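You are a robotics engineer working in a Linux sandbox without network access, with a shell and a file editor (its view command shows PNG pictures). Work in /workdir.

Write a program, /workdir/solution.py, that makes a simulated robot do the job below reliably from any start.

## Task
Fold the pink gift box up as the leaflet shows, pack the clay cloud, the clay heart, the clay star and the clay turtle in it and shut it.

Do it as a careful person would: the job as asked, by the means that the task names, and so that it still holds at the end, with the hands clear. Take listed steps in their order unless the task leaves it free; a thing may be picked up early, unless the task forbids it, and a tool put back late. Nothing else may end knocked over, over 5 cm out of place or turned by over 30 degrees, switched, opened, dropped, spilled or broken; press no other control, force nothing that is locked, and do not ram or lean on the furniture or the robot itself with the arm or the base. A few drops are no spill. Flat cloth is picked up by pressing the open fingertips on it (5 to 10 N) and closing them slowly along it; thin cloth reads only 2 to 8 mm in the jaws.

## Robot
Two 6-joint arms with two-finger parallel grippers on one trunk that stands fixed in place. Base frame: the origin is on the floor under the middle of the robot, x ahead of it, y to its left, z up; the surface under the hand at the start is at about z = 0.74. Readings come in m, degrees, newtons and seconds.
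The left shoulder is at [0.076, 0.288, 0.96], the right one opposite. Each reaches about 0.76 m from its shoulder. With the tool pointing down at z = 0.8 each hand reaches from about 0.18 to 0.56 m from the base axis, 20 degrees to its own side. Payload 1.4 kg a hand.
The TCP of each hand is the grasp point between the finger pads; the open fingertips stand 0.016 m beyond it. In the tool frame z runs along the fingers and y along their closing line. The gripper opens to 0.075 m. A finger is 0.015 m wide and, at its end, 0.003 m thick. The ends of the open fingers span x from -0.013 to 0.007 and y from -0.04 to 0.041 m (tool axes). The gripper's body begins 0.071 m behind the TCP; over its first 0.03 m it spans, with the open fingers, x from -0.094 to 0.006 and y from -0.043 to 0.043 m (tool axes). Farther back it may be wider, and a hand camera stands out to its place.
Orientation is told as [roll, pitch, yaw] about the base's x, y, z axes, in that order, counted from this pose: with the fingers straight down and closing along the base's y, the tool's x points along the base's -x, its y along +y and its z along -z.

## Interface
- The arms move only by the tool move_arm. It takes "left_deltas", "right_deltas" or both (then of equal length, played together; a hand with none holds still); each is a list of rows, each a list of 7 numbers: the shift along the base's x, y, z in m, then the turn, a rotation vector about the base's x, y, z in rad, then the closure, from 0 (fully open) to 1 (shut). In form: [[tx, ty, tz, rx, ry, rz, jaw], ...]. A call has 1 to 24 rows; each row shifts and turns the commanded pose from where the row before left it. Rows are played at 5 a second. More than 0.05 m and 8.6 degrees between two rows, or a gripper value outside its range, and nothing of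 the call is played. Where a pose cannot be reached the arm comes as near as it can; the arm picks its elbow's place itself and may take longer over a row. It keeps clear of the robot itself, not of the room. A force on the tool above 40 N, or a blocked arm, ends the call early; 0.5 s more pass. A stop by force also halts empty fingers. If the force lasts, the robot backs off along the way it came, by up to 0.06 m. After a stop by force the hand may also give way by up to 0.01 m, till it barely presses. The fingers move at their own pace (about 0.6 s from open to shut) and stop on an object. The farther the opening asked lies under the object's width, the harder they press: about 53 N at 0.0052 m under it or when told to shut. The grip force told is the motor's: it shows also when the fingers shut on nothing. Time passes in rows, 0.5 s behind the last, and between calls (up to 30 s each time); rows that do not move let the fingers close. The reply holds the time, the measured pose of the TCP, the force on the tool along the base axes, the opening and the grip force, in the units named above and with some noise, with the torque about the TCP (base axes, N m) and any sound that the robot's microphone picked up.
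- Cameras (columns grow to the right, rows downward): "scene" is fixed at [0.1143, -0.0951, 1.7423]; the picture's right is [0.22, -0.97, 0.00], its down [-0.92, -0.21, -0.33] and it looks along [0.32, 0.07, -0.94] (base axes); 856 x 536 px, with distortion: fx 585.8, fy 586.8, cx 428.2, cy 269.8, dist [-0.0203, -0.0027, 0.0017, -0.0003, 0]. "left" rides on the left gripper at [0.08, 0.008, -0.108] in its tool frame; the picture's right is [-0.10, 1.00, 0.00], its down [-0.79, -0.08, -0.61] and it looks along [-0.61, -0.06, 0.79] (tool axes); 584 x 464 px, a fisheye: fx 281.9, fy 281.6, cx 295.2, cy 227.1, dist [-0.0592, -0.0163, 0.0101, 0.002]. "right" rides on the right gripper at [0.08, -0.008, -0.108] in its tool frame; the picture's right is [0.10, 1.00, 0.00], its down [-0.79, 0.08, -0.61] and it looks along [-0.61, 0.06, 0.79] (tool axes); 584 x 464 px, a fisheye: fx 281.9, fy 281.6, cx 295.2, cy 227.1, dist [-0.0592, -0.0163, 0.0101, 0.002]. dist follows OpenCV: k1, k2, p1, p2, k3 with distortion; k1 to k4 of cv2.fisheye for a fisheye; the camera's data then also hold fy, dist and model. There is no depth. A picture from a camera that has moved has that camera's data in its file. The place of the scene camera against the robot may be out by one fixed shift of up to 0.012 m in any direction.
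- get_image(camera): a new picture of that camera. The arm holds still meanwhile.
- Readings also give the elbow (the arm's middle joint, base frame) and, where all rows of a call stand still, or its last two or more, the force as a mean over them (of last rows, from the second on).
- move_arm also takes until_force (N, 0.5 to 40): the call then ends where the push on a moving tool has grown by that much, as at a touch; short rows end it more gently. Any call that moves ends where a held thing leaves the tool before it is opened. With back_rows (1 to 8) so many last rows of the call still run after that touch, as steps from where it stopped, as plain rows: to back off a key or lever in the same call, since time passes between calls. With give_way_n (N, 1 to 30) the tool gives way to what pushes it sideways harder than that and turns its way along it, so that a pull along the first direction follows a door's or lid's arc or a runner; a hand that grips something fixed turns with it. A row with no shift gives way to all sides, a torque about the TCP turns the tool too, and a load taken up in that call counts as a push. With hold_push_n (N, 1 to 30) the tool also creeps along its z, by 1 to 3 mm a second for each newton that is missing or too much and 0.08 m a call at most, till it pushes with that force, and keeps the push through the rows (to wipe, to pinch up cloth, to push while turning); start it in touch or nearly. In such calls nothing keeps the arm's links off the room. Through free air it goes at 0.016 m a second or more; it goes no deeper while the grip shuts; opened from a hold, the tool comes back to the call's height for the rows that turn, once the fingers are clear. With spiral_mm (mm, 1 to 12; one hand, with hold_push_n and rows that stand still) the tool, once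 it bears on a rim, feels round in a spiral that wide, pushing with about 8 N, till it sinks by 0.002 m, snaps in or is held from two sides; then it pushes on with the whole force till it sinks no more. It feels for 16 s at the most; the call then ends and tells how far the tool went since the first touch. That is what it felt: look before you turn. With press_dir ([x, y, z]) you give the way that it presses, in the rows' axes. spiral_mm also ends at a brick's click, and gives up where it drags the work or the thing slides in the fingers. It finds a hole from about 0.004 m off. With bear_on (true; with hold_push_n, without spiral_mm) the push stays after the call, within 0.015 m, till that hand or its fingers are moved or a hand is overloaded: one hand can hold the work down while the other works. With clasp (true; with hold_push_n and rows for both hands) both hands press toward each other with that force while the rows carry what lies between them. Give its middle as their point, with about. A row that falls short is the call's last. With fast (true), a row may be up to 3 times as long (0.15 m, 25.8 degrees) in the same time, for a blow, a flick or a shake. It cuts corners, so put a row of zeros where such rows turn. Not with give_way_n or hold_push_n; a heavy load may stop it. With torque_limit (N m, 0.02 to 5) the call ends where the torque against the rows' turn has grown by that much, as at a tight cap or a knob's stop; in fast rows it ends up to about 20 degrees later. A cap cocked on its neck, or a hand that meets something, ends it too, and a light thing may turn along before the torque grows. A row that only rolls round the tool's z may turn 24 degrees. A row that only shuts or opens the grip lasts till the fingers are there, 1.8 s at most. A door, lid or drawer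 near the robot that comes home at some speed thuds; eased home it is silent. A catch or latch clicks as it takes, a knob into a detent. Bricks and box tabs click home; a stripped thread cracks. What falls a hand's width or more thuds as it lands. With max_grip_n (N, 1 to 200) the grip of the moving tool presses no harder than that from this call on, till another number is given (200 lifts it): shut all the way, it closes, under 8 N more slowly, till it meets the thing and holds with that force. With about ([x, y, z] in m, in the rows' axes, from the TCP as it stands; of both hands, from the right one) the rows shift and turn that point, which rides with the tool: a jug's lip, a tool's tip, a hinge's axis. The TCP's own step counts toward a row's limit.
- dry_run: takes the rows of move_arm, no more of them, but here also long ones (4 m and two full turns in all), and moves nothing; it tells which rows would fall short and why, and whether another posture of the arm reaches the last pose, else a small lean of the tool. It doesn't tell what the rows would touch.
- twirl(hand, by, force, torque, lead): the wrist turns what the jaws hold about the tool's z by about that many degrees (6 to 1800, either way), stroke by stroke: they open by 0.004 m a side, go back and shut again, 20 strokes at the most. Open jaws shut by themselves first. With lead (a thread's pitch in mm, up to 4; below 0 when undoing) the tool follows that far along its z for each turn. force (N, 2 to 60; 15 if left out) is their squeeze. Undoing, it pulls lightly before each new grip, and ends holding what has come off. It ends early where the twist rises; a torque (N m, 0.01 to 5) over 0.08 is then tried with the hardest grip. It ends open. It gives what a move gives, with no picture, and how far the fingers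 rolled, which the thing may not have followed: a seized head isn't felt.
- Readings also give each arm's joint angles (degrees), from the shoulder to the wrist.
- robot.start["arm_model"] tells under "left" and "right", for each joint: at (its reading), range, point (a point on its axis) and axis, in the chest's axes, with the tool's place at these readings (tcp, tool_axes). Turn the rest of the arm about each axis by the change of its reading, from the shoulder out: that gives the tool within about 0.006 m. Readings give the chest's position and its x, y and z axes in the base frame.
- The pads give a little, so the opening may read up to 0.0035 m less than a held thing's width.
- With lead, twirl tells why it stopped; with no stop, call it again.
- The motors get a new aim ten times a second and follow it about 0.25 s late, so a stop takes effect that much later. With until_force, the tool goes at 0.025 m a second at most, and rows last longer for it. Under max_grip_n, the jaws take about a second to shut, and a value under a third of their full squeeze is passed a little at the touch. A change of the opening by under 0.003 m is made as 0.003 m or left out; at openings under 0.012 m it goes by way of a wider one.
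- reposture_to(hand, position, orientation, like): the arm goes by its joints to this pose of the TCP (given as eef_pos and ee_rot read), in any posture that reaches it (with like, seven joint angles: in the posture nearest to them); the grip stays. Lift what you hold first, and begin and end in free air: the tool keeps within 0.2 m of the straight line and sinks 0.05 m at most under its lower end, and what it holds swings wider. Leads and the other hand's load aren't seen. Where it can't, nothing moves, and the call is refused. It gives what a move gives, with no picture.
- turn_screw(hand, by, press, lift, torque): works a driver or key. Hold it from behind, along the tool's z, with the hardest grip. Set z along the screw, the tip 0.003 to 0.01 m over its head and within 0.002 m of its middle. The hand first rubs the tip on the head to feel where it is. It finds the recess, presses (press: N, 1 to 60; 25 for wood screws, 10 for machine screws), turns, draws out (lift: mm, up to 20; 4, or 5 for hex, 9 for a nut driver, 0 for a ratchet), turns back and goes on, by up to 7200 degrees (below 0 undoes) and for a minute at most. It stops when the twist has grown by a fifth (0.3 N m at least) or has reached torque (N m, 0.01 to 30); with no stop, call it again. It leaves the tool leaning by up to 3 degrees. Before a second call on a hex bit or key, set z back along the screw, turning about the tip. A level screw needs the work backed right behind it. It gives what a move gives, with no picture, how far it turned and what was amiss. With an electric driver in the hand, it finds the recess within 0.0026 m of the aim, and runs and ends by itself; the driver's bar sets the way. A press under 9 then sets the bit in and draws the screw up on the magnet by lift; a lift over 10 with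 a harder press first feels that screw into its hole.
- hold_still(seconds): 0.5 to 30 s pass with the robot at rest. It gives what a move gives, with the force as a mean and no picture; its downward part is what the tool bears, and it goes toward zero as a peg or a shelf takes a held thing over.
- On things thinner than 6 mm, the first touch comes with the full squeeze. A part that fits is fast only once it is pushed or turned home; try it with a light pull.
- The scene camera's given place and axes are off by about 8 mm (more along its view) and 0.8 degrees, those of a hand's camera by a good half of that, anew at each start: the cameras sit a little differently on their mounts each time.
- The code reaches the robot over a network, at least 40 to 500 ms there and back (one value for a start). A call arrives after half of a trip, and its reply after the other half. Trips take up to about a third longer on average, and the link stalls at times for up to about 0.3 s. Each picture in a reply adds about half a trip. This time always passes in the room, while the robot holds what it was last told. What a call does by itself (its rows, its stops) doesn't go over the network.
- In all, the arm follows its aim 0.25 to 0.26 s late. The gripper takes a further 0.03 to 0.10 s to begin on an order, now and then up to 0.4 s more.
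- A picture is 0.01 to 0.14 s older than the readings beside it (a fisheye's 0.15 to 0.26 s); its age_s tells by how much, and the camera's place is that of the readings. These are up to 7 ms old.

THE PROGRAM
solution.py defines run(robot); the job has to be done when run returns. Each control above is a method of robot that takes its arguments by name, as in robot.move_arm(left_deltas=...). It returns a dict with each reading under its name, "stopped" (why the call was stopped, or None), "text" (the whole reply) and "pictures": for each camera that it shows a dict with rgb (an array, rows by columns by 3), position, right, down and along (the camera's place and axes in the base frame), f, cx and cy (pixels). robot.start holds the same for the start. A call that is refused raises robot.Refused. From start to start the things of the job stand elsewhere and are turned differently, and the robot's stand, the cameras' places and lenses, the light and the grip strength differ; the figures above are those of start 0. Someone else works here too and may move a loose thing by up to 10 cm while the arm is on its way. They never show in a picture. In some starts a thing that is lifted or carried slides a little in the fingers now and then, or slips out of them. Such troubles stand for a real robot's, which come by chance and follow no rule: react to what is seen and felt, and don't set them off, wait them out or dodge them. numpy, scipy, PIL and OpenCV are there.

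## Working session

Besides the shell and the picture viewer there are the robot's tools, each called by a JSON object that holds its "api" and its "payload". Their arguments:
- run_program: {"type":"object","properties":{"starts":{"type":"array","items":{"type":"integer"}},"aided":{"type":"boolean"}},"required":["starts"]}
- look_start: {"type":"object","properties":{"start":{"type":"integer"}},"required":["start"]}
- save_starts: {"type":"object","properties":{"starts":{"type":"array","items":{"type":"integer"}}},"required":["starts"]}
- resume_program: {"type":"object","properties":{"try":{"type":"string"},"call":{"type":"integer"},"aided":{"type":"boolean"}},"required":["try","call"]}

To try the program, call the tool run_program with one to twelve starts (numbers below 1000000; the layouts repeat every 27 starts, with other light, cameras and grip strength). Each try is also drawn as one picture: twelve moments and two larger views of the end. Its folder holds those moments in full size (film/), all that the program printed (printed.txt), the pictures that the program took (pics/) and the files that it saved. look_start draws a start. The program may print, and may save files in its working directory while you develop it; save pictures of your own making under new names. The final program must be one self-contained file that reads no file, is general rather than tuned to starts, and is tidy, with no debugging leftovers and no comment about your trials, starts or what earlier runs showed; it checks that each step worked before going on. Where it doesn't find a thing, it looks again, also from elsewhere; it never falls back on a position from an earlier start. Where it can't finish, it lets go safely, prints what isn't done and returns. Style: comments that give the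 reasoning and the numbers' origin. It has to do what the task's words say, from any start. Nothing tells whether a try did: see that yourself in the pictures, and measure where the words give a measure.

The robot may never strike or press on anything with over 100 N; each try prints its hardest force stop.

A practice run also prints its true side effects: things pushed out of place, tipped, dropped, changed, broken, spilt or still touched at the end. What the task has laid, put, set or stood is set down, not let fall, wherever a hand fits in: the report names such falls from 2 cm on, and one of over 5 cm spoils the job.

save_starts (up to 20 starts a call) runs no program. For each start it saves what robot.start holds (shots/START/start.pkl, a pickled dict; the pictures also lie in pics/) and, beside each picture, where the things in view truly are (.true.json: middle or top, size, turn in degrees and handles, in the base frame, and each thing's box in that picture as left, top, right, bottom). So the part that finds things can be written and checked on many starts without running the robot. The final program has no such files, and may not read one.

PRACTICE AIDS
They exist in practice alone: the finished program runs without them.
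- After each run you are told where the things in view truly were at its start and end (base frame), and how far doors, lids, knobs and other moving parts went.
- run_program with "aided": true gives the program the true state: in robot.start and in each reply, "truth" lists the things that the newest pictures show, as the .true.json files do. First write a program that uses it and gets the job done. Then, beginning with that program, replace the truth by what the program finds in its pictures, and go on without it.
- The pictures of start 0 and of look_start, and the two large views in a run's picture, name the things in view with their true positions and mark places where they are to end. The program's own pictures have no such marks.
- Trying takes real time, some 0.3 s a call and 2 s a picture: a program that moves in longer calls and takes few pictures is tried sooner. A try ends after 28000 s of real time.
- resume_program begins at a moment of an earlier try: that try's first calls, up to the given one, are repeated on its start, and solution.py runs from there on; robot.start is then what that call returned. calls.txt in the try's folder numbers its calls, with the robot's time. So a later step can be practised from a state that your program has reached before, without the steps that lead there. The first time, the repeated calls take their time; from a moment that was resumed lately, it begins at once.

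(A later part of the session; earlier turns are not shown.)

```bash
cd /workdir; cat src/f_steps.py
```

```text
# ---------------------------------------------------------------------------
# The leaflet's steps
# ---------------------------------------------------------------------------
PROP = 58  # degrees by which the flat blank is tilted at first
PROPPED = 15  # a side that rests at this angle lets a finger get under it
SQUEEZE = 10.5  # N against its cut edge meanwhile
BACK = kept(90 - 22)  # where the back wall rests; led by the lid's far end, it lags by 22 degrees
DWELL = 7  # s; a crease takes about this long to keep what it can of a fold


def ray(degrees):
    """In crease axes: the way that a panel points at this angle."""
    sin, cos = sincos(degrees)
    return np.array([cos, 0, sin])


class Stance:
    """Poses of a hand whose jaws open across a crease of the floor, in the card's axes."""

    def __init__(self, name, facing, lean, along=0.0):
        self.name, self.axes = name, PANELS[name].axes
        self.facing, self.lean, self.along = facing, lean, along

    def aim(self, place, rise, finger=0.0, force=(0, 0, 0), opening=None):
        """Puts a fingertip at a place in the crease's axes; the hand rises from it at this angle.

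        finger: -1 for the outer finger, 1 for the inner one, 0 for the middle between them.
        """
        sin, cos = sincos(self.lean)
        z = self.facing * LEFT * sin - ray(rise) * cos
        x = -self.facing * LEFT * cos - ray(rise) * sin
        y = np.cross(z, x)
        # A leaning finger touches with its corner on the camera's side.
        point = TIP + [0.006 * (self.lean > 0), finger * (opening or 0) / 2 * (y @ ray(rise + 90)), 0]
        tool = pose(np.column_stack([x, y, z]), place + self.along * LEFT) @ shift(-point)
        return Aim(tool, force, point, opening).within(self.axes)

    def at_edge(self, angle, force=(0, 0, 0), off=(0, 0, 0)):
        """The outer finger against a side's cut edge, with the blank tilted about the opposite side's crease."""
        place = 0.2045 * ray(angle) - 0.153 * AHEAD - CARD / 2 * ray(angle + 90)
        return self.aim(place + off, 80 + 0.3 * angle, -1, force, 0.025)

    def lifting(self, angle, squeeze):
        """Friction on the edge holds half of the squeeze; the far crease yields to 1.5 N there."""
        return self.at_edge(angle, np.interp(angle, [0, 13], [-3, 1.5]) * ray(angle + 90) - squeeze * ray(angle))


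def propped(shape, name, angle):
    """The blank tilted up about a side's crease, while that side stays on the table."""
    return shape.bent({name: angle}).at(hinge(PANELS[name].crease, PANELS[name].axis, -angle))


# Rolling the front over, step by step: the front's angle, that of rim and inner wall together, how far out on the
# inner wall the inner fingertip is (mm), how the hand rises from it, and the opening (mm; 0 puts the outer finger
# against the front). The front comes up till it meets the ears. Rim and inner wall have equally strong creases 7 mm
# apart; the rim's is to yield first, so the finger keeps near it and then slides down the inner wall, pulling at it.
CURL = [(32, 0, 20, 58, 22), (50, 0, 20, 63, 34), (65, 0, 22, 68, 40), (78, 4, 26, 70, 40), (88, 12, 30, 70, 44),
        (89, 32, 30, 68, 58), (89, 52, 28, 66, 68), (89, 70, 22, 64, 68), (88, 86, 19, 62, 64), (87, 102, 21, 62, 52),
        (87, 118, 25, 64, 0), (87, 134, 30, 70, 0)]


# A wall that was rolled over before has sprung back to a hook, which the open jaws take from above.
CURL_AGAIN = [(50, 105, 45, 62, 70), (70, 115, 36, 62, 66), *CURL[-3:]]


def curl(stance, front, turned, out, rise, opening):
    place = (0.051 * ray(front) + 0.007 * ray(front + min(0.85 * turned, 90)) + out / 1000 * ray(front + turned)
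             - CARD / 2 * ray(front + turned + 90) + 0.003 * max(0, 1 - turned / 90) * AHEAD)
    touching = (CARD / 2 - place @ ray(front - 90)) / sincos(rise + 90 - front)[0]
    return stance.aim(place, rise, 1, opening=opening / 1000 or touching)


def lid_at(shape, swing):
    """As the lid is pushed, the back wall goes first, till it meets the ears."""
    lid = max(shape.angles["lid"], swing - 88)
    return shape.bent({"back": swing - lid, "lid": lid})


# The lid is shut with the jaws as a fork over the bend between lid and flap. One fingertip bears on the lid, and the
# other finger's pad lies flat on the flap, which is thus bent by just 180 degrees less the hand's slant to the lid.
SLANT = 62
ALONE = 116  # from this swing of back and lid together, the table's friction can hold the box


def fork(stance, shape, swing, opening, out=0.042, slant=SLANT):
    """The fingertip on the lid is so far from the bend. Early on, the finger's pad carries the lid's end."""
    rise = max(swing, ALONE) - slant
    lid = inverse(stance.axes) @ lid_at(shape, swing).axes("lid")
    out -= max(0, rise - swing) / 4000  # while the flap points at the hand's body
    place = apply(lid, np.array([0.1535, 0, -CARD / 2])) - out * ray(max(swing, rise))
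    # Either crease takes 0.26 N m at most, 0.12 m from the fork. A push along the lid turns that force downward.
    force = np.interp(swing - shape.angles["back"] - shape.angles["lid"], [0, 55, 68], [0, 1.5, 2.2])
    push = np.interp(swing, [ALONE, 140, 180], [4, 1.8, 0]) * (opening < OPEN)
    return stance.aim(place, rise, -1, force * lid[:3, 2] - push * lid[:3, 0], opening)


class Folder(Worker):
    def plan_first_side(self, name, held, slides=()):
        shape, ways = self.shape(), []
        # The crease lags 9 degrees behind the finger, and the blank's weight takes 5 of those that it keeps.
        keeps = shape.angles[held] if shape.angles[held] >= PROPPED else kept(PROP - 9)
        first = 2 * (shape.angles[held] >= PROPPED)  # a side that has kept a fold props the blank without a lift
        high, low = propped(shape, held, PROP), propped(shape, held, keeps - 5)
        shapes = [shape, high, low, low, shape.bent({name: 55, held: keeps})]
        for arm, facing, lean, slant, twist in itertools.product(self.arms, (1, -1), (0, 15), (14, 26, 38), (0, 12, 24)):
            stance, grip = Stance(name, facing, lean), pinch(name, 0, 0.026, -facing * slant, -facing)
            loads = [stance.lifting(angle, SQUEEZE) for angle in (0, PROP)]
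            taking = low.bent({name: max(twist, shape.angles[name])}).frames[name] @ grip
            taking = shift(apply(low.frames[name] @ grip, TIP) - apply(taking, TIP)) @ taking
            tools = [loads[0].tool, loads[1].tool, backed(taking, HOVER), taking, shapes[-1].frames[name] @ grip]
            ways.append(Way(arm, tools[first:], shapes[first:], [0.025, 0.025, 0.06, 0.06, 0.003][first:], NAMES,
                            twist / 200, name=name, held=held, stance=stance, loads=loads[first:] + [Aim(taking)]))
        spot = PANELS[held].crease[:2] + 0.014 * PANELS[held].outward[:2]
        return self.choose(ways, self.presses([spot], [propped(shape, held, 0), high, low][first:], 14), slides)

    def first_side(self):
        """Nothing stands up yet to be gripped, and no finger gets under the flat card.

        So one hand holds a side down, and the other lifts the whole blank by the opposite cut edge, till that side's
        crease keeps it propped up. Then it pinches the raised side in the air.
        """
        pairs = [pair for pair in (SIDES, SIDES[::-1]) if self.card.angles[pair[0]] < self.card.angles[pair[1]] + 6]
        try:
            _, way, helper, *_ = self.best_of(lambda pair: self.plan_first_side(*pair), pairs)
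        except Trouble:
            slides = self.any_slides()
            return self.bring(self.best_of(lambda pair: self.plan_first_side(*pair, slides), pairs))
        arm, low, flat = way.arm, way.shapes[-2], self.card.angles[way.held] < PROPPED
        self.park(*self.arms)
        if flat:
            self.hover(arm, way.stance.at_edge(0, off=(0.02, 0, 0.025)).tool, 0.025)
        self.press(helper)
        # If the finger slips, the edge has mostly kept a little height, and the next lift gets under it.
        if flat and not any(self.prop_up(way, helper.arm) for _ in range(3)):
            raise Trouble("the blank slips off the finger")
        self.believe(self.card.bent({way.held: way.shapes[-1].angles[way.held]}))
        self.travel(arm, self.card.frame @ way.tools[-3], OPEN, card=low.at(self.card.frame @ low.frame))
        self.move({arm: self.on_card(way.tools[-2])})
        self.clamp(arm)
        self.lift_off(helper.arm)
        self.move({arm: self.on_card(Aim(way.tools[-1], -2 * UP))})
        self.fold_side(arm, way.name, 55)

    def prop_up(self, way, helper):
        """One lift by the cut edge; tells whether the finger has kept it to the top."""
        def edge(*where, **more):
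            return self.on_card(way.stance.at_edge(*where, **more))

        arm, hold, rest = way.arm, helper.aim, way.shapes[2].angles[way.held]
        lifts = [self.on_card(way.stance.lifting(angle, SQUEEZE)) for angle in np.linspace(0, PROP, 9)]
        self.move({arm: edge(0, off=(0.016, 0, 0.015))})
        # The fingertip has to meet the edge at its very foot, so it stays pressed on the table till it is there.
        self.move({arm: [edge(0, (0, 0, -down), (0.008, 0, 0)) for down in (0, 6)]}, step=0.005)
        self.move({arm: edge(0, (-SQUEEZE, 0, -6)), helper: hold.pushing(hold.force - 0.3 * lifts[0].force * [1, 1, 0])},
                  step=0.004, rest=1)
        for part, angle in ((lifts[:4], 3 / 8 * PROP), (lifts[4:], PROP)):
            self.move({arm: part}, step=0.006)
            if norm(apply(arm.tool, arm.point) - apply(arm.aim.tool, arm.point)) > 0.03:
                self.move({arm: [edge(angle, off=(0, 0, 0.015)), edge(angle, off=(0.03, 0, 0.015))], helper: hold})
                return False
        self.wait(DWELL)
        self.move({arm: [edge(PROP - 14, -4 * ray(PROP - 14)), edge(rest + 8), edge(rest + 8, off=(0.02, 0, 0.012))],
                   helper: hold})
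        return True

    def fold_side(self, arm, name, now):
        """Folds a pinched side far over, so that it rests upright; the table bears the floor."""
        self.believe(self.card.bent({name: now}))
        grip = inverse(self.card.frames[name]) @ arm.aim.tool
        self.holder = Way(arm, np.eye(4), [self.shape()], wall=name, grip=grip)
        self.park(self.other(arm))
        top, deepest, rest = 141, 152, 90
        shapes = [self.shape().bent({name: angle}) for angle in (now, rest, 115, top)]
        way = Way(arm, [shape.frames[name] @ grip for shape in shapes], shapes, touches=NAMES, wall=name, grip=grip)
        self.bring(self.choose([way], slides=self.slides([way])))

        def aims(first, last, down):
            return [Aim(self.card.bent({name: angle}).frames[name] @ grip, -down * UP, opening=0)
                    for angle in np.linspace(first, last, 9)[1:]]

        self.move({arm: aims(now, top, 3)})
        # The hand's body can go no lower, but a side that leans out lifts its ears into the rim's way. So the jaws
        # open a little, and the upper fingertip presses the side on, till its free edge lies on the lower finger.
        corners = apply(inverse(PANELS[name].axes) @ grip, TIP + np.outer([-0.009, 0.006], AHEAD))
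        out, axes = corners[:, 0].min(), self.card.frame @ PANELS[name].axes
        opening = CARD + (0.051 - out) * sincos(deepest - top)[0]
        lower = out * (ray(deepest) - ray(top)) + (opening - CARD) / 2 * ray(top + 90)
        self.loosely(arm, Aim(shift(axes[:3, :3] @ lower) @ arm.aim.tool, axes[:3, :3] @ (24 * ray(deepest + 104)),
                              opening=opening), step=0.003, rest=2)
        self.wait(DWELL)
        back = aims(top, rest, 1)
        self.loosely(arm, back[0], step=0.004, rest=2)
        self.move({arm: back[1:] + aims(rest, rest, 0)[:1]}, step=0.016)
        self.check_grip(arm)
        # On the way its ears have borne on the flat front and back, and stand a little outward now.
        ears = {ear: -10 for ear in FOLDS if PANELS[ear].parent == name and self.card.angles[ear] < 30}
        self.believe(self.card.bent({name: rest} | ears), 0.008)

    def pinch_ways(self, name, grips, paths, costs=None, twisted=False):
        """Each grip on a panel with each path of shapes. If twisted, the hand comes turned as for the second shape."""
        ways = []
        for shapes, cost in zip(paths, costs or [0] * len(paths)):
            frames = np.array([shape.frames[name] for shape in shapes])
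            result = {fold: angle for fold, angle in shapes[-1].angles.items() if angle != self.card.angles[fold]}
            for grip in grips:
                tools = frames @ grip
                if twisted:
                    tools[0] = shift(apply(tools[0], TIP) - apply(tools[1], TIP)) @ tools[1]
                tools = [backed(tools[0], HOVER), *tools, backed(tools[-1], HOVER)]
                openings = [AROUND] * 2 + [0.003] * (len(shapes) - 1) + [0.03]
                ways += [Way(arm, tools, [shapes[0], *shapes, shapes[-1]], openings, [name], cost, name=name, grip=grip,
                             twisted=twisted, lifted=None, result=result) for arm in self.arms]
        return ways

    def follow(self, way, shapes, **options):
        """Leads the pinched panel through these shapes; the holding hand keeps the floor on the table."""
        fine = [a.toward(b, share) for a, b in zip(shapes, shapes[1:]) for share in (0.25, 0.5, 0.75, 1)]
        self.move({way.arm: [self.on_card(shape.frames[way.name] @ way.grip) for shape in fine],
                   self.holder.arm: [self.holding(shape) for shape in fine]}, **options)
        self.check_grip(way.arm)

    def note_hold(self):
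        """A look may have shifted the card as believed; the holding hand is not to drag it after."""
        self.holder.actual = inverse(self.card.frames[self.holder.wall]) @ self.holder.arm.aim.tool

    def holding(self, shape):
        down = 3 * (shape.frame[2, 2] > 0.999)
        return self.on_card(Aim(shape.frames[self.holder.wall] @ self.holder.actual, -down * UP))

    def pinch_first(self, way):
        """Takes a panel between the fingers; gives the shapes that it is to go through from there."""
        arm, shape = way.arm, self.shape()
        self.move({self.holder.arm: self.holder.arm.aim.pushing(-3 * UP)})
        self.hover(arm, way.tools[0], OPEN if way.lifted else AROUND)
        self.note_hold()
        # A panel that lies on the table is got at by tilting the card with the holding hand.
        if way.lifted:
            self.move({self.holder.arm: [self.holding(shape.toward(way.lifted, share)) for share in (0.25, 0.5, 0.75, 1)]})
        self.move({arm: [self.on_card(tool) for tool in way.tools[:2]]})
        self.settle(arm, 0.003)
        self.clamp(arm, self.on_card(way.tools[1 + way.twisted]))
        return way.shapes[1 + way.twisted:-1]

    def plan_crease(self, ways, walls, slides=None):
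        shapes = ways[0].lifted and [ways[0].lifted, *ways[0].shapes[1:]]
        return self.choose(ways, self.wall_grips(walls, shapes), slides or self.any_slides())
< truncated lines 249-250 >
...an, strained=()):
        """Pinches a panel, leads it through its path, dwells at the last but one shape and lets it go at the last."""
        way = plan.way
        self.bring(plan)
        shapes = self.pinch_first(way)
        self.follow(way, shapes[:-1], step=0.016)
        self.wait(DWELL)
        self.follow(way, shapes[-2:], step=0.022)
        self.open_and_leave(way.arm)
        self.believe(self.card.bent(way.result), 0.005, strained)
        self.look(way.arm)

    def second_side(self, name):
        """The second side has kept enough of a fold for a finger to get under it, just above the table."""
        shape, axes, ways = self.shape(), PANELS[name].axes, []
        edge = 0.051 * ray(shape.angles[name])
        for pitch in (35, 45, 55):
            depth = np.clip((edge[2] - 0.005) / sincos(pitch)[0], 0.014, 0.025)
            tips = edge - depth * ray(pitch) + (AROUND / 2 - 0.002) * ray(pitch + 90)
            grips = [pinch(name, 0, 0.051 - depth, slant, np.sign(slant)) for slant in (-38, -28, -18, 18, 28, 38)]
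            path = [shape, shape.bent({name: pitch}), shape.bent({name: 55})]
            for way in self.pinch_ways(name, grips, [path], [10 * (0.025 - depth)], twisted=True):
                under = shift(apply(axes, tips) - apply(way.tools[1], TIP)) @ way.tools[1]
                way.tools = np.array([shift(0.025 * axes[:3, 0]) @ backed(under, 0.035), under, *way.tools[2:]])
                ways.append(way)
        plan = self.plan_crease(ways, [SIDES[name == SIDES[0]]])
        way = plan.way
        self.bring(plan)
        self.follow(way, self.pinch_first(way))
        self.move({way.arm: way.arm.aim.pushing(-3 * UP)})
        self.let_go()
        self.fold_side(way.arm, name, 55)

    def side(self, name):
        if self.card.angles[name] > 35:
            grips = [way for way in self.wall_grips([name]) if abs(way.grip[2, 3]) < 1]
            way = max(grips, key=lambda way: self.margins(way, self.card.frame[None])[0])
            self.take(way)
            self.fold_side(way.arm, name, self.card.angles[name])
        else:
            self.second_side(name)

    def ears(self, names):
        """Step 3: folds whichever of these ears is the easiest to get at."""
        shape, slides = self.shape(), self.any_slides()

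        def plan(name):
            # The back wall jams on ears that stand out; the front is rolled over them with more force.
            now, top = shape.angles[name], 152 if "back" in name else 142
            outer = np.sign(PANELS[name].axis[1] * -PANELS[name].crease[1])  # which way the ear's top edge lies
            grips = [pinch(name, 0, 0.04, outer * slant, outer * flip)
                     for slant, flip in ((90, 1), (102, 1), (114, 1), (78, 1), (66, 1), (62, -1), (50, -1))]
            twists = (0, 15, 28)
            paths = [[shape.bent({name: angle}) for angle in (now, now + twist, 90, top, kept(top))] for twist in twists]
            ways = self.pinch_ways(name, grips, paths, [twist / 200 for twist in twists], twisted=True)
            return self.plan_crease(ways, [side for side in SIDES if side != PANELS[name].parent], slides)

        self.crease(self.best_of(plan, names))

    def raise_front(self):
        """Step 4. The hand on a side lifts the blank's front end, so that the other can pinch the front by a corner."""
        shape = self.shape()
        shapes = [shape.bent({"front": angle}).at(hinge(np.array([0.33, 0, 0]), LEFT, pitch))
                  for angle, pitch in ((shape.angles["front"], 9), (30, 5), (55, 0), (78, 0), (kept(72), 0))]
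        grips = [pinch("front", 0.054 * s, 0.032, slant * s, flip)
                 for s in (1, -1) for slant in (30, 38, 46, 54) for flip in (1, -1)]
        ways = self.pinch_ways("front", grips, [shapes])
        for way in ways:
            # The held side and the arm yield, so that the corner hangs some 0.035 m low; that takes 5 degrees more.
            way.touches, way.lifted = ["front", "rim", "inner"], shape.at(hinge(np.array([0.33, 0, 0]), LEFT, 9 + 5))
        self.crease(self.plan_crease(ways, SIDES))

    def front(self):
        """Step 5: rim and inner wall roll over the ears, and the tabs click."""
        shape, ways = self.shape(), []
        up = shape.bent({"front": 85})
        over = shape.bent({"front": 88, "rim": 90, "inner": 90})
        # The front stays upright only if the tabs stand on the floor.
        turned = shape.angles["rim"] + shape.angles["inner"]
        steps = CURL if turned < 60 else CURL_AGAIN if shape.angles["front"] < 78 else CURL[-1:]
        for arm, facing, lean, along in itertools.product(self.arms, (1, -1), (0, 14, 26), (-0.02, 0, 0.02)):
            stance = Stance("front", facing, lean, along)
            aims = [curl(stance, *steps[0]).within(shift(-0.04 * AHEAD if turned < 60 else 0.04 * UP)),
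                    *(curl(stance, *CURL[n]) for n in (4, 8, -1)),
                    stance.aim(0.004 * UP, 90, opening=0.009)]
            ways.append(Way(arm, [aim.tool for aim in aims], [shape, up, up, over, over],
                            [aim.opening for aim in aims], NAMES, abs(along) + lean / 400, stance=stance))
        plan = self.choose(ways, self.presses(list(itertools.product((0.02, 0.04), (-0.025, 0.025))), [shape], 20), self.any_slides())
        way, helper, arm, stance = plan.way, plan.helper, plan.way.arm, plan.way.stance
        self.bring(plan)
        self.let_go()
        self.park(arm)
        self.press(helper)
        self.hover(arm, way.tools[0], way.openings[0])
        force = np.zeros(3)
        self.believe(self.card.bent({"front": kept(85)}))
        for step in steps:
            force = self.steer(arm, self.on_card(curl(stance, *step)), force)
        self.lock(arm, stance)

    def lock(self, arm, stance):
        """Squeezes the rolled wall together and presses its tabs into their slots."""
        def wall(inward, height, down=0, opening=0):
            return self.on_card(stance.aim(np.array([-inward, 0, height]), 90, 0, -down * UP, opening))

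        # The tabs have to ride over the floor, and friction locks them unless the finger is at the inner wall's foot.
        self.loosely(arm, [self.on_card(stance.aim(np.array([-0.026, 0, 0.005]), 90, 1, -down * UP, 0.029))
                           for down in (9, 0)], step=0.005)
        arm.wanted_opening = 0
        self.loosely(arm, arm.aim, rest=5, max_grip_n=40)
        self.loosely(arm, wall(0.0035, 0.005), step=0.005, rest=2)
        # The soft arm has gone to where the wall really is.
        felt = (arm.tool - arm.aim.tool)[:3, 3] @ self.card.frame[:3, 0]
        self.believe(self.card.at(self.card.frame @ shift(felt * AHEAD)))
        # Sliding down with a light grip, the pads draw the tabs into the slots; without that the wall springs back.
        loose = arm.opening + 0.003
        for _ in range(3):
            self.loosely(arm, wall(0.0035, 0.005, 0, loose), rest=2)
            self.loosely(arm, wall(0.0035, 0.017, 0, loose), rest=1)
            self.loosely(arm, wall(0.0035, 0.017), rest=6, max_grip_n=13)
            self.loosely(arm, [wall(0.0035, 0.003, down) for down in (24, 24, 5)], step=0.005)
            if self.locked:
                break
        self.loosely(arm, wall(0.0035, 0.004, 0, 0.02), rest=3)
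        self.believe(self.card.bent(dict.fromkeys(TRAY, 90)), doubt=4)
        # The rim still slopes up to its inner crease; that ridge is pressed level.
        for inward in (0.0055, 0.008, 0.003):
            self.move({arm: wall(inward, 0.068, opening=arm.wanted_opening)})
            self.jaws(arm, 0)
            self.settle(arm)
            self.move({arm: [wall(inward, 0.052, down) for down in (0, 8, 15, 22)]}, step=0.005, rest=2)
            self.lift_off(arm)
            if self.locked:
                break
        else:
            raise Trouble("the tabs have not clicked")
        self.lift_off(self.other(arm))

    def back(self):
        """Step 6. The hand on the front wall tilts the tray, so that the other can pinch the lid's far end."""
        shape = self.shape()
        flat = shape.angles["back"] + shape.angles["lid"] < 15
        start = shape.at(hinge(np.array([-0.083, 0, 0]), -LEFT, 15)) if flat else shape
        shapes = [start] + [shape.bent({"back": angle}) for angle in (26, 60, 90, BACK)]
        grips = [pinch("flap", along, 0.012, slant, flip) for along in (-0.03, 0.03)
                 for slant in (-75, -55, -35, -15, 15, 35, 55, 75) for flip in (1, -1)]
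        ways = self.pinch_ways("flap", grips, [shapes])
        for way in ways:
            way.touches, way.lifted = ["flap", "lid"], start if flat else None
        self.crease(self.plan_crease(ways, ["front"]))

    def wing(self, name):
        """Step 7. A wing that rests short of square lands on a side's top edge, so it is folded far over."""
        shape, now, top = self.shape(), self.card.angles[name], 158
        end = PANELS[name].axis[0]  # along the crease, which way the lid's end lies
        # Only at the wing's outer corner is there room for a finger inside so deep a fold.
        grips = [pinch(name, -end * 0.04, out, -end * slant, -end)
                 for out, slant in ((0.034, 70), (0.033, 62), (0.031, 52), (0.029, 42))]
        paths, costs = [], []
        # The pinch also leads the springy lid, so that the wrist can reach the whole way; led far down, it stays down.
        for first, last in itertools.product((-12, 0, 18, 36), repeat=2):
            steps = [(now, 0), (now + 8, 0), (now + 20, first), (85, (first + last) / 2), (top, last), (kept(top), 0)]
            # Deep in the fold the hand's body brushes the flat flap, which gives way.
            paths.append([shape.bent({"flap": shape.angles["flap"] - 25 * (angle == top), name: angle,
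                                      "back": shape.angles["back"] + more}) for angle, more in steps])
            costs.append(sum(max(more / 800, -more / 120) for more in (first, last)))
        ways = self.pinch_ways(name, grips, paths, costs, twisted=True)
        for way in ways:
            way.touches = [name, "lid", "flap"]
        self.crease(self.plan_crease(ways, ["front"]), ["back", "lid"])

    def flap(self):
        """Step 7. The flap is left well short of square, as only its spring against the inner wall holds the lid."""
        shape, now, back, top = self.shape(), self.card.angles["flap"], self.card.angles["back"], 127
        grips = [pinch("flap", along, 0.025, slant, flip) for along in (-0.02, 0, 0.02)
                 for slant in (-38, -28, -15, 0, 15, 28, 38) for flip in (1, -1)]
        paths, costs = [], []
        for first, last in itertools.product((back, back + 18, back + 36), (BACK - 7, BACK - 14)):
            steps = [(now, back), (now + 8, back), (now + 20, first), (70, (first + last) / 2), (top, last),
                     (kept(top), min(back, BACK))]
            # Deep in the fold the hand's body may brush the wings, which give way.
            paths.append([shape.bent({"flap": angle, "back": swing} | {wing: 80 for wing in WINGS if angle == top})
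                          for angle, swing in steps])
            costs.append((first - back) / 800 + (BACK - 7 - last) / 60)
        ways = self.pinch_ways("flap", grips, paths, costs, twisted=True)
        self.crease(self.plan_crease(ways, ["front"]), ["back", "lid", *WINGS])

    def shut(self):
        """Step 8. One hand holds the front wall till the lid is well past upright; the other does the rest alone."""
        shape = self.shape()
        first = min(shape.angles["back"] + shape.angles["lid"], ALONE)
        # At 169 degrees the flap is 14 mm inside the box, and the finger on it is just over the rim.
        inside, wedged = 169, 0.039
        swings = [first - 8, first, *np.maximum(first, [70, 95]), ALONE, 140, inside, 180]
        shapes = [lid_at(shape, max(swing, first)) for swing in swings]
        ways = []
        for arm, facing, lean, along in itertools.product(self.arms, (1, -1), (0, 12, 24, 36), (-0.02, 0.02)):
            stance = Stance("back", facing, lean, along)
            aims = [fork(stance, shape, swing, wedged if swing > ALONE else OPEN) for swing in swings[:-1]]
            aims.append(fork(stance, shape, 180, OPEN, slant=94))
            ways.append(Way(arm, [aim.tool for aim in aims], shapes, [aim.opening for aim in aims], NAMES,
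                            lean / 300, stance=stance))
        plan = self.choose(ways, self.wall_grips(["front"], shapes[:5]), self.any_slides())
        arm, stance = plan.way.arm, plan.way.stance
        self.bring(plan)
        holder = self.holder.arm
        self.move({holder: holder.aim.pushing(-3 * UP)})
        self.hover(arm, backed(plan.way.tools[0], 0.02), OPEN)
        self.move({arm: [self.on_card(fork(stance, shape, swing, OPEN)) for swing in np.linspace(first - 8, ALONE, 12)]},
                  max_grip_n=12)
        self.loosely(arm, self.on_card(fork(stance, shape, ALONE, wedged)), step=0.004)
        arm.wanted_opening = 0.032
        self.loosely(arm, arm.aim, rest=4)
        self.believe(lid_at(shape, ALONE).at(self.card.frame))
        self.let_go()
        self.park(holder)
        for swing in np.linspace(ALONE, inside, 7)[1:]:
            # With the pad flat on the flap, the opening tells how deep the bend is in the fork.
            opening = arm.opening
            out = (opening - 0.75 * CARD) / sincos(SLANT)[0]
            aim = self.on_card(fork(stance, shape, swing, opening, out))
            self.loosely(arm, Aim(aim.tool, aim.force, aim.point), step=0.008)
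        # The jaws open ahead of the hand's turn, which lifts the one finger over the rim; else they would cant.
        self.loosely(arm, [self.on_card(fork(stance, shape, inside + lower, min(OPEN, opening + wider), out, slant))
                           for lower, wider, slant in ((0, 0.004, SLANT), (0, 0.011, 68), (1, 0.02, 82), (3, 0.03, 90))],
                     step=0.004)
        down = self.on_card(fork(stance, shape, 180, OPEN, out, 94))
        self.loosely(arm, [down, down.pushing(-12 * UP)], step=0.006, rest=2)
        self.wait(DWELL)
        self.lift_off(arm)
        self.check_lid()

    def press_lid(self):
        """A lid that stands ajar with its flap inside is pressed home."""
        shape = self.shape()
        way = self.choose(self.presses([(-0.045, -0.02), (-0.045, 0.02)], [lid_at(shape, 180)], 14, 0.054),
                          slides=()).way
        way.tools = shift(0.03 * UP) @ way.tools
        self.park(self.other(way.arm))
        self.press(way)
        self.wait(DWELL)
        self.lift_off(way.arm)
        self.check_lid()

    def check_lid(self):
        """From straight above, an open tray looks much like a shut box; so it is looked at from all round."""
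        self.believe(self.card.bent({"back": 88, "lid": 90, "flap": 88}), 0.005, ["back", "lid"], 30)
        self.look_round()
```

```bash
cd /workdir; cat src/g_job.py
```

```text
# ---------------------------------------------------------------------------
# The figures, and the job as a whole
# ---------------------------------------------------------------------------
FIGURES = ("cloud", "heart", "star", "turtle")
YAWS = np.arange(0, 360, 15)
LOAD = [(0, 0, 0.004, 0.015)]  # a figure between the fingers, as a ball
LEANS = (0, 7, 14)  # a dome tends to squirt out of jaws that lean, so a lean costs much
FIGURE_GRIP = 12
WALLS = np.array([0.07, 0.072])  # half the room inside the box


def grasps(places, yaws, lean):
    """Poses that have the middle of the pads at a figure's flanks, and the fingers' lowest corner on the table."""
    sin, cos = sincos(yaws)
    behind = np.interp(lean, [0, 54], [0.011, -0.002]) * np.column_stack([cos, sin, 0 * sin])
    return upright((places - behind) * [1, 1, 0] + TABLE * UP, yaws, lean) @ shift([-0.006, 0, 0])


def raised(tool, height):
    """A hand that leans far is near the end of its reach, so it also draws back as it rises."""
    level = tool[..., :3, 2] * [1, 1, 0]
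    return shift(height * (UP - level * np.interp(norm(level), [0.45, 0.7], [0, 0.7])[..., None])) @ tool


def over(tool):
    """The camera is to see the figure from above, also when the hand leans."""
    return raised(tool, np.interp(tool[2, 2], [-1, -0.6], [0.05, 0.095]))


class Packer(Folder):
    def __init__(self, robot):
        super().__init__(robot)
        self.left_end = self.right_end = None  # between these the table is known to bear a figure
        self.aside = None  # beyond this y a figure is out of the card's way
        self.left_lying = set()  # figures for which there is no better place
        self.set_down = set(FIGURES)  # all but those that have slipped out of a hand since

    def best_pose(self, arm, name, tools, opening, costs):
        """Of these poses at the table, the best one, and its score."""
        margins = np.min([self.margin(arm, raised(tools, height)) for height in (0.01, 0.07)]
                         + [(arm.spare(tools) + 2) / 15], 0)
        hand, figures, best = hand_balls(opening), self.figure_balls(name), (-np.inf, None)
        other = self.other(arm)
        parked = other.balls(other.solve(parking(other))[0])
        for index in np.argsort(np.where(margins > 0, costs - margins, np.inf))[:200]:
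            if margins[index] <= 0 or margins[index] - costs[index] <= best[0]:
                break
            balls = arm.balls(arm.solve(tools[index])[0], hand)
            margin = min(margins[index], apart(balls, figures) / 0.008 + 0.5, apart(balls, parked) / 0.04 - 1.5,
                         (self.from_room(balls[:, :3]) - balls[:, 3]).min() / 0.02,
                         self.card.clearance(balls[balls[:, 2] - balls[:, 3] > TABLE + 0.012]) / 0.009)
            if margin > 0 and margin - costs[index] > best[0]:
                best = margin - costs[index], tools[index]
        return best

    def plan_drag(self, name):
        """A hand, its pose with the fingertips on the figure's far flank, and the way to pull."""
        place, others = self.figures[name].place, self.figure_balls(name)
        arm = min(self.arms, key=lambda arm: norm((place - arm.chain.foot)[:2]))
        out = np.degrees(np.arctan2(*(place - arm.chain.foot)[1::-1]))
        pulls = []
        for angle, length in itertools.product(range(-170, 181, 10), np.arange(0.04, 0.3, 0.02)):
            end = place - length * about(UP, out + angle) @ AHEAD
            path = np.column_stack([np.linspace(place, end, 12)[1:], np.full(11, Figure.radius)])
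            if self.right_end < end[1] < self.wall - 0.04 and end[0] > 0.24:
                crowded = max(0, -self.card.clearance(path)) + max(0, -apart(path, others)) \
                    + 0.2 * max(0, 0.02 - apart(path[-1:], others))
                # An upright hand reaches 0.44 m with ease, and keeps off the stand from x = 0.3 on.
                amiss = max(0, norm((end - arm.chain.foot)[:2]) - 0.44) + 3 * max(0, 0.3 - end[0])
                pulls.append((6 * amiss + abs(angle) / 250 + length + 90 * crowded + self.fickle * self.chance.random(),
                              angle, length))
        _, angle, length = min(pulls, default=(0, 0, 0.04))
        # At the very end of reach the camera would touch the table first, unless the hand rolls.
        leans, rolls, shares, beyond = np.array(list(itertools.product(
            range(12, 66, 4), (0, -25, 25, -50, 50), (0, 0.5, 1), (0.022, 0.014, 0.008, 0.003, -0.002)))).T
        pull, headings = -length * about(UP, out + angle) @ AHEAD, out + shares * angle
        tips = place - beyond[:, None] * unit(pull)
        tools = upright(tips, headings + rolls, leans, headings + 180) @ shift([-0.006, 0, 0])
        costs = 40 * (0.022 - beyond) + np.abs(rolls) / 200 + leans / 150 + (1 - shares) * abs(angle) / 200
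        costs[self.margin(arm, shift(pull) @ raised(tools, 0.01)) < 0] = np.inf
        tool = self.best_pose(arm, name, tools, 0.014, costs)[1]
        if tool is None:
            raise Trouble(f"no way to reach the {name}")
        return arm, tool, pull

    def look_at(self, name, plan, opening):
        """Goes over the figure as plan(arms) tells, looks, and follows it if it is elsewhere; gives the last plan."""
        arm, tool, more = plan(self.arms)
        self.park(self.other(arm))
        for number in range(4):
            before = self.figures[name].place
            self.travel(arm, over(tool), opening)
            self.figures[name].spread = 0.05
            if name not in self.look(arm, strict=False):
                raise Trouble(f"the {name} is not where it was seen")
            if number and norm(self.figures[name].place - before) < 0.012:
                return arm, shift(self.figures[name].place - before) @ tool, more
            arm, tool, more = plan([arm])
            if norm(gap(over(tool), arm.tool) * [1, 1, 1, 0.03, 0.03, 0.03]) < 0.03:
                return arm, tool, more
        raise Trouble(f"the {name} does not stay where it was seen")

    def drag(self, name):
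        """Rakes a figure nearer. Two fingertips a little apart keep it between them; a rolled hand uses them shut."""
        arm, tool, pull = self.look_at(name, lambda arms: self.plan_drag(name), 0.045)
        self.move({arm: Aim(raised(tool, 0.028), opening=0.014 * (abs(tool[2, 1]) < 0.1))}, rest=1)
        self.settle(arm, 0.002)
        self.loosely(arm, [Aim(shift(0.015 * UP) @ tool), Aim(tool, -2.5 * UP)], step=0.006, rest=2)
        pulling = 1.5 * unit(pull) - 2.5 * UP
        self.loosely(arm, [Aim(tool, pulling), Aim(shift(pull) @ tool, pulling)], step=0.008)
        self.figures[name].place[:2] += pull[:2]
        self.figures[name].spread = 0.05
        end = shift(pull) @ tool
        self.loosely(arm, [Aim(shift(0.03 * UP) @ end), Aim(over(end), opening=0.045)])
        self.believe(self.card, 0.005)
        self.look(arm, strict=False)

    def plan_grasp(self, name, arm, lean):
        figure = self.figures[name]
        turns = np.abs((YAWS - np.degrees(np.arctan2(*-arm.tool[1::-1, 0])) + 180) % 360 - 180) / 900
        costs = [figure.awkwardness(yaw) for yaw in YAWS] + turns + self.fickle * self.chance.random(len(YAWS))
        return self.best_pose(arm, name, grasps(figure.place, YAWS, lean), 0.07, costs)

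    def plan_carry(self, name, spots, costs, arms):
        """A hand, a grasp, and where it sets the figure down; it leans alike both times, so the figure lands flat."""
        places, yaws, plans = np.repeat(spots, len(YAWS[::2]), 0), np.tile(YAWS[::2], len(spots)), []
        for arm, lean in itertools.product(arms, LEANS):
            first, grasp = self.plan_grasp(name, arm, lean)
            if grasp is not None:
                second, down = self.best_pose(arm, name, grasps(places, yaws, lean), 0.048,
                                              np.repeat(costs, len(YAWS[::2])))
                if down is not None:
                    plans.append((first + second - lean / 14, arm, grasp, down))
        if not plans:
            raise Trouble(f"no way to carry the {name}")
        return max(plans, key=lambda plan: plan[0])[1:]

    def carry(self, name, targets):
        """Takes a figure to the best of the spots that targets() gives with their costs."""
        for _ in range(5):
            if max(self.plan_grasp(name, arm, lean)[0] - lean / 14 for arm in self.arms for lean in LEANS) > -0.5:
                break
            self.drag(name)
        arm, grasp, down = self.look_at(name, lambda arms: self.plan_carry(name, *targets(), arms), 0.07)
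        self.move({arm: Aim(raised(grasp, 0.022))}, rest=1)
        self.settle(arm, 0.002)
        self.touch_down(arm, grasp)
        self.taken.add(name)
        self.set_down.discard(name)
        try:
            self.jaws(arm, 0, max_grip_n=FIGURE_GRIP)
            self.wait(0.7)
            self.check_figure(arm, name)
            self.move({arm: Aim(raised(grasp, 0.03))})
            self.check_figure(arm, name)
            inside = self.in_box(down[:3, 3])
            self.travel(arm, raised(down, 0.07 if inside else 0.03), load=LOAD)
            self.check_figure(arm, name)
            self.settle(arm, 0.003)
            self.touch_down(arm, shift(CARD * inside * UP) @ down)
            self.jaws(arm, min(OPEN, arm.opening + 0.014))
            self.set_down.add(name)
        finally:
            self.taken.discard(name)
            self.figures[name].place[:2], self.figures[name].spread = apply(arm.tool, TIP)[:2], 0.05
        self.move({arm: [Aim(raised(down, 0.025)), Aim(over(down))]})
        self.look(arm, strict=False)

    def touch_down(self, arm, tool):
        """The figures are domes, and are held only at their very foot; so the fingertips stay pressed on the table."""
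        self.loosely(arm, [Aim(raised(tool, 0.008)), Aim(tool), Aim(tool, -4 * UP)], step=0.004, rest=1)

    @staticmethod
    def check_figure(arm, name):
        if not 0.012 < arm.opening < 0.06:
            raise Trouble(f"the {name} is not in the {arm.name} hand")

    def in_box(self, place):
        return self.locked and (np.abs(apply(inverse(self.card.frame), place)[:2]) < WALLS).all()

    def put_aside(self, name):
        """The card needs the whole middle of the table. A hand takes the figure as far to the left as it can."""
        def targets():
            spots = np.array(list(itertools.product(np.arange(0.24, 0.5, 0.025), np.arange(
                self.left_end, self.figures[name].place[1] + 0.03, -0.025), [TABLE + FIGURE_HEIGHT / 2]))).reshape(-1, 3)
            others = cdist(spots, self.figure_balls(name)[:, :3]).min(1, initial=1)
            card = np.array([self.card.clearance(np.array([[*spot, 0]])) for spot in spots])
            # Short of the left end, any place will do from which the left hand can take it on; also the box's floor.
            on_floor = (np.abs(apply(inverse(self.card.frame), spots)[:, :2]) < 0.05).all(1)
            spots = spots[(others > 0.062) & ((card > 0.04) | on_floor) & (self.from_room(spots) > 0.055)]
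            if not len(spots):
                self.left_lying.add(name)
                raise Trouble(f"no free place for the {name}")
            onward = 4 * np.maximum(0, norm((spots - self.left.chain.foot)[:, :2]) - 0.42)
            there = spots[:, 1] > self.aside + 0.02
            return spots, np.where(there, 3 * (self.left_end - spots[:, 1]), 0.65 + onward) + spots[:, 0]

        targets()
        self.carry(name, targets)

    def pack(self, name):
        shape = self.shape()
        corners = np.array([(x, y, FIGURE_HEIGHT / 2) for x in (-0.028, 0.03) for y in (-0.031, 0.031)])
        if not any(self.in_box(figure.place) for figure in self.figures.values()):
            arm = self.arms[int(self.figures[name].place[1] < 0)]
            ways = [Way(arm, upright(np.array([[0, -0.03, 0.01], [0, 0.03, 0.01], [0, 0, 0.09]]), yaw, lean), [shape] * 3,
                        0.045, ["floor"]) for yaw in range(0, 360, 30) for lean in (0, 12)]
            self.bring(self.choose(ways, slides=self.any_slides()))
        self.let_go()

        def targets():
            spots = np.array([corner + [x, y, 0] for corner in corners for x in (-0.007, 0, 0.007) for y in (-0.007, 0, 0.007)])
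            spots = apply(self.card.frame, spots)
            others = cdist(spots, self.figure_balls(name)[:, :3]).min(1, initial=1)
            # The corners far from the hand are filled first, and well out, so that room is left for the rest.
            costs = 2 * (spots - self.card.frame[:3, 3]) @ unit(self.figures[name].place - self.card.frame[:3, 3]) \
                - 12 * norm((spots - self.card.frame[:3, 3])[:, :2]) + 40 * np.maximum(0, 0.055 - others)
            return spots[others > 0.04], costs[others > 0.04]

        self.carry(name, targets)


class Job(Packer):
    def views(self, arm):
        """Poses from which a hand sees the table from several sides, and then whatever stands at its back."""
        s = arm.side
        return [upright([0.4, 0.12 * s, 0.93], 0, 20), upright([0.38, 0.13 * s, 0.85], -65 * s, 20),
                upright([0.4, 0.08 * s, 0.86], 0, 35, 90 * s), upright([0.4, 0.05 * s, 0.86], -20 * s, 0),
                upright([0.42, 0.08 * s, 0.98], 12 * s, 52), upright([0.42, 0.3 * s, 0.98], -8 * s, 52)]

    def survey(self):
        """Finds blank, figures and leaflet. The blank's known cut also shows how the arms' readings err."""
        self.park(*self.arms)
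        pictures = [self.picture(None)]
        for arm in self.arms:
            for tool in self.views(arm):
                self.travel(arm, tool, OPEN)
                pictures.append(self.picture(arm))
            self.park(arm)
            self.mount_camera(arm, [picture for picture in pictures if picture.arm is arm])
        self.find_blank(pictures[:2] + pictures[7:] + pictures[2:7])
        for picture in pictures:
            self.spot_figures(picture)
        self.bounds(self.find_leaflet(pictures))

    def bounds(self, printed):
        """Room and table go at least as far to the left as the things on it, and the leaflet's print."""
        seen = [figure.place[1] + 0.06 for figure in self.figures.values()]
        room = max(*seen, *printed[:, 1], self.card.rims()[:, 1].max() + 0.03)
        self.wall, self.left_end = max(self.wall, room), min(0.41, room - 0.06)
        self.aside = min(0.27, self.left_end - 0.09)
        self.right_end = min(min(seen) - 0.065, self.card.rims()[:, 1].min() - 0.025)

    def withdraw(self):
        """Takes the load off both hands, lowers the card or a figure to what is under it, and lets everything go."""
        holder, self.holder = self.holder, None
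        for arm in sorted(self.arms, key=lambda arm: bool(holder) and arm is holder.arm):
            with contextlib.suppress(Trouble):
                self.move({arm: Aim(arm.tool, opening=arm.wanted_opening)})
                if holder and arm is holder.arm:
                    self.move({arm: Aim(self.card.frames[holder.wall] @ holder.grip)})
                elif arm.wanted_opening == 0 and arm.opening > 0.016:
                    self.move({arm: Aim(shift((TABLE - apply(arm.tool, TIP)[2]) * UP) @ arm.tool)}, until_force=8)
            with contextlib.suppress(Trouble):
                if apply(arm.tool, TIP)[2] < TABLE + 0.07 or self.card and self.card.clearance(arm.balls()) < 0.012:
                    self.open_and_leave(arm)
                arm.rebase()

    def next_step(self):
        """What the card and the figures call for next, in the leaflet's order: its name, the deed, and its creases."""
        if self.card is None:
            return "finding the things", self.survey, []
        angles = self.card.angles
        if not self.taken and len(self.figures) < len(FIGURES):
            return "finding the figures", self.look_round, []
        if max(angles.values()) < 10:
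            for name in sorted(self.figures, key=lambda name: -self.figures[name].place[1]):
                if self.figures[name].place[1] < self.aside and name not in self.left_lying:
                    return f"putting the {name} aside", lambda: self.put_aside(name), []
        if not self.locked:
            low, high = sorted(SIDES, key=angles.get)
            if angles[high] < 45:
                return "raising the first side", self.first_side, SIDES
            if angles[low] < 68:
                name = low if angles[high] >= 68 else high
                return f"raising the {name}", lambda: self.side(name), SIDES
            ears = [name for name in FOLDS if name.endswith("ear") and angles[name] < (77 if "back" in name else 66)]
            if ears:
                return f"folding {len(ears)} ears", lambda: self.ears(ears), ears
            if angles["front"] < 20:
                return "raising the front", self.raise_front, ["front"]
            return "rolling the front over", self.front, ["front", "rim", "inner"]
        if not self.taken:
            if angles["back"] < 20 and max(angles[name] for name in WINGS) < 45:
                return "raising the back", self.back, ["back"]
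            for name in WINGS:
                if angles[name] < (86 if angles["flap"] < 45 else 75):
                    return f"bending the {name}", lambda: self.wing(name), [name, "back", "lid"]
            if angles["flap"] < 60:
                return "bending the flap", self.flap, ["flap", "back", "lid"]
            for name in sorted(self.figures, key=lambda name: self.figures[name].place[1]):
                if not self.in_box(self.figures[name].place) or name not in self.set_down:
                    return f"packing the {name}", lambda: self.pack(name), []
            self.taken = set(FIGURES)
        if angles["back"] + angles["lid"] < 158:
            return "shutting the lid", self.shut, ["back", "lid", "flap"]
        if angles["back"] + angles["lid"] < 175:
            return "pressing the lid home", self.press_lid, ["back", "lid"]
        return None

    def work(self):
        """Does the job; gives the step that could not be done, if any."""
        tries, failures = collections.Counter(), collections.Counter()
        while step := self.next_step():
            name, deed, creases = step
            if tries[name] >= 10 or failures[name] >= 7:
                return name
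            self.fickle = 0.12 * min(failures[name], 4)
            tries[name] += 1
            try:
                deed()
            except Trouble as trouble:
                failures[name] += 1
                print(f"Trouble in {name}: {trouble}")
                self.withdraw()
                if self.card:
                    self.believe(self.card, 0.02, creases, 30)
                    with contextlib.suppress(Trouble):
                        self.look_round()
        return None


def run(robot):
    job = Job(robot)
    undone = job.work()
    job.withdraw()
    with contextlib.suppress(Trouble):
        job.park(*job.arms)
    print(f"Not done: {undone}, and what follows it." if undone else "The box is folded, packed and shut.")
```

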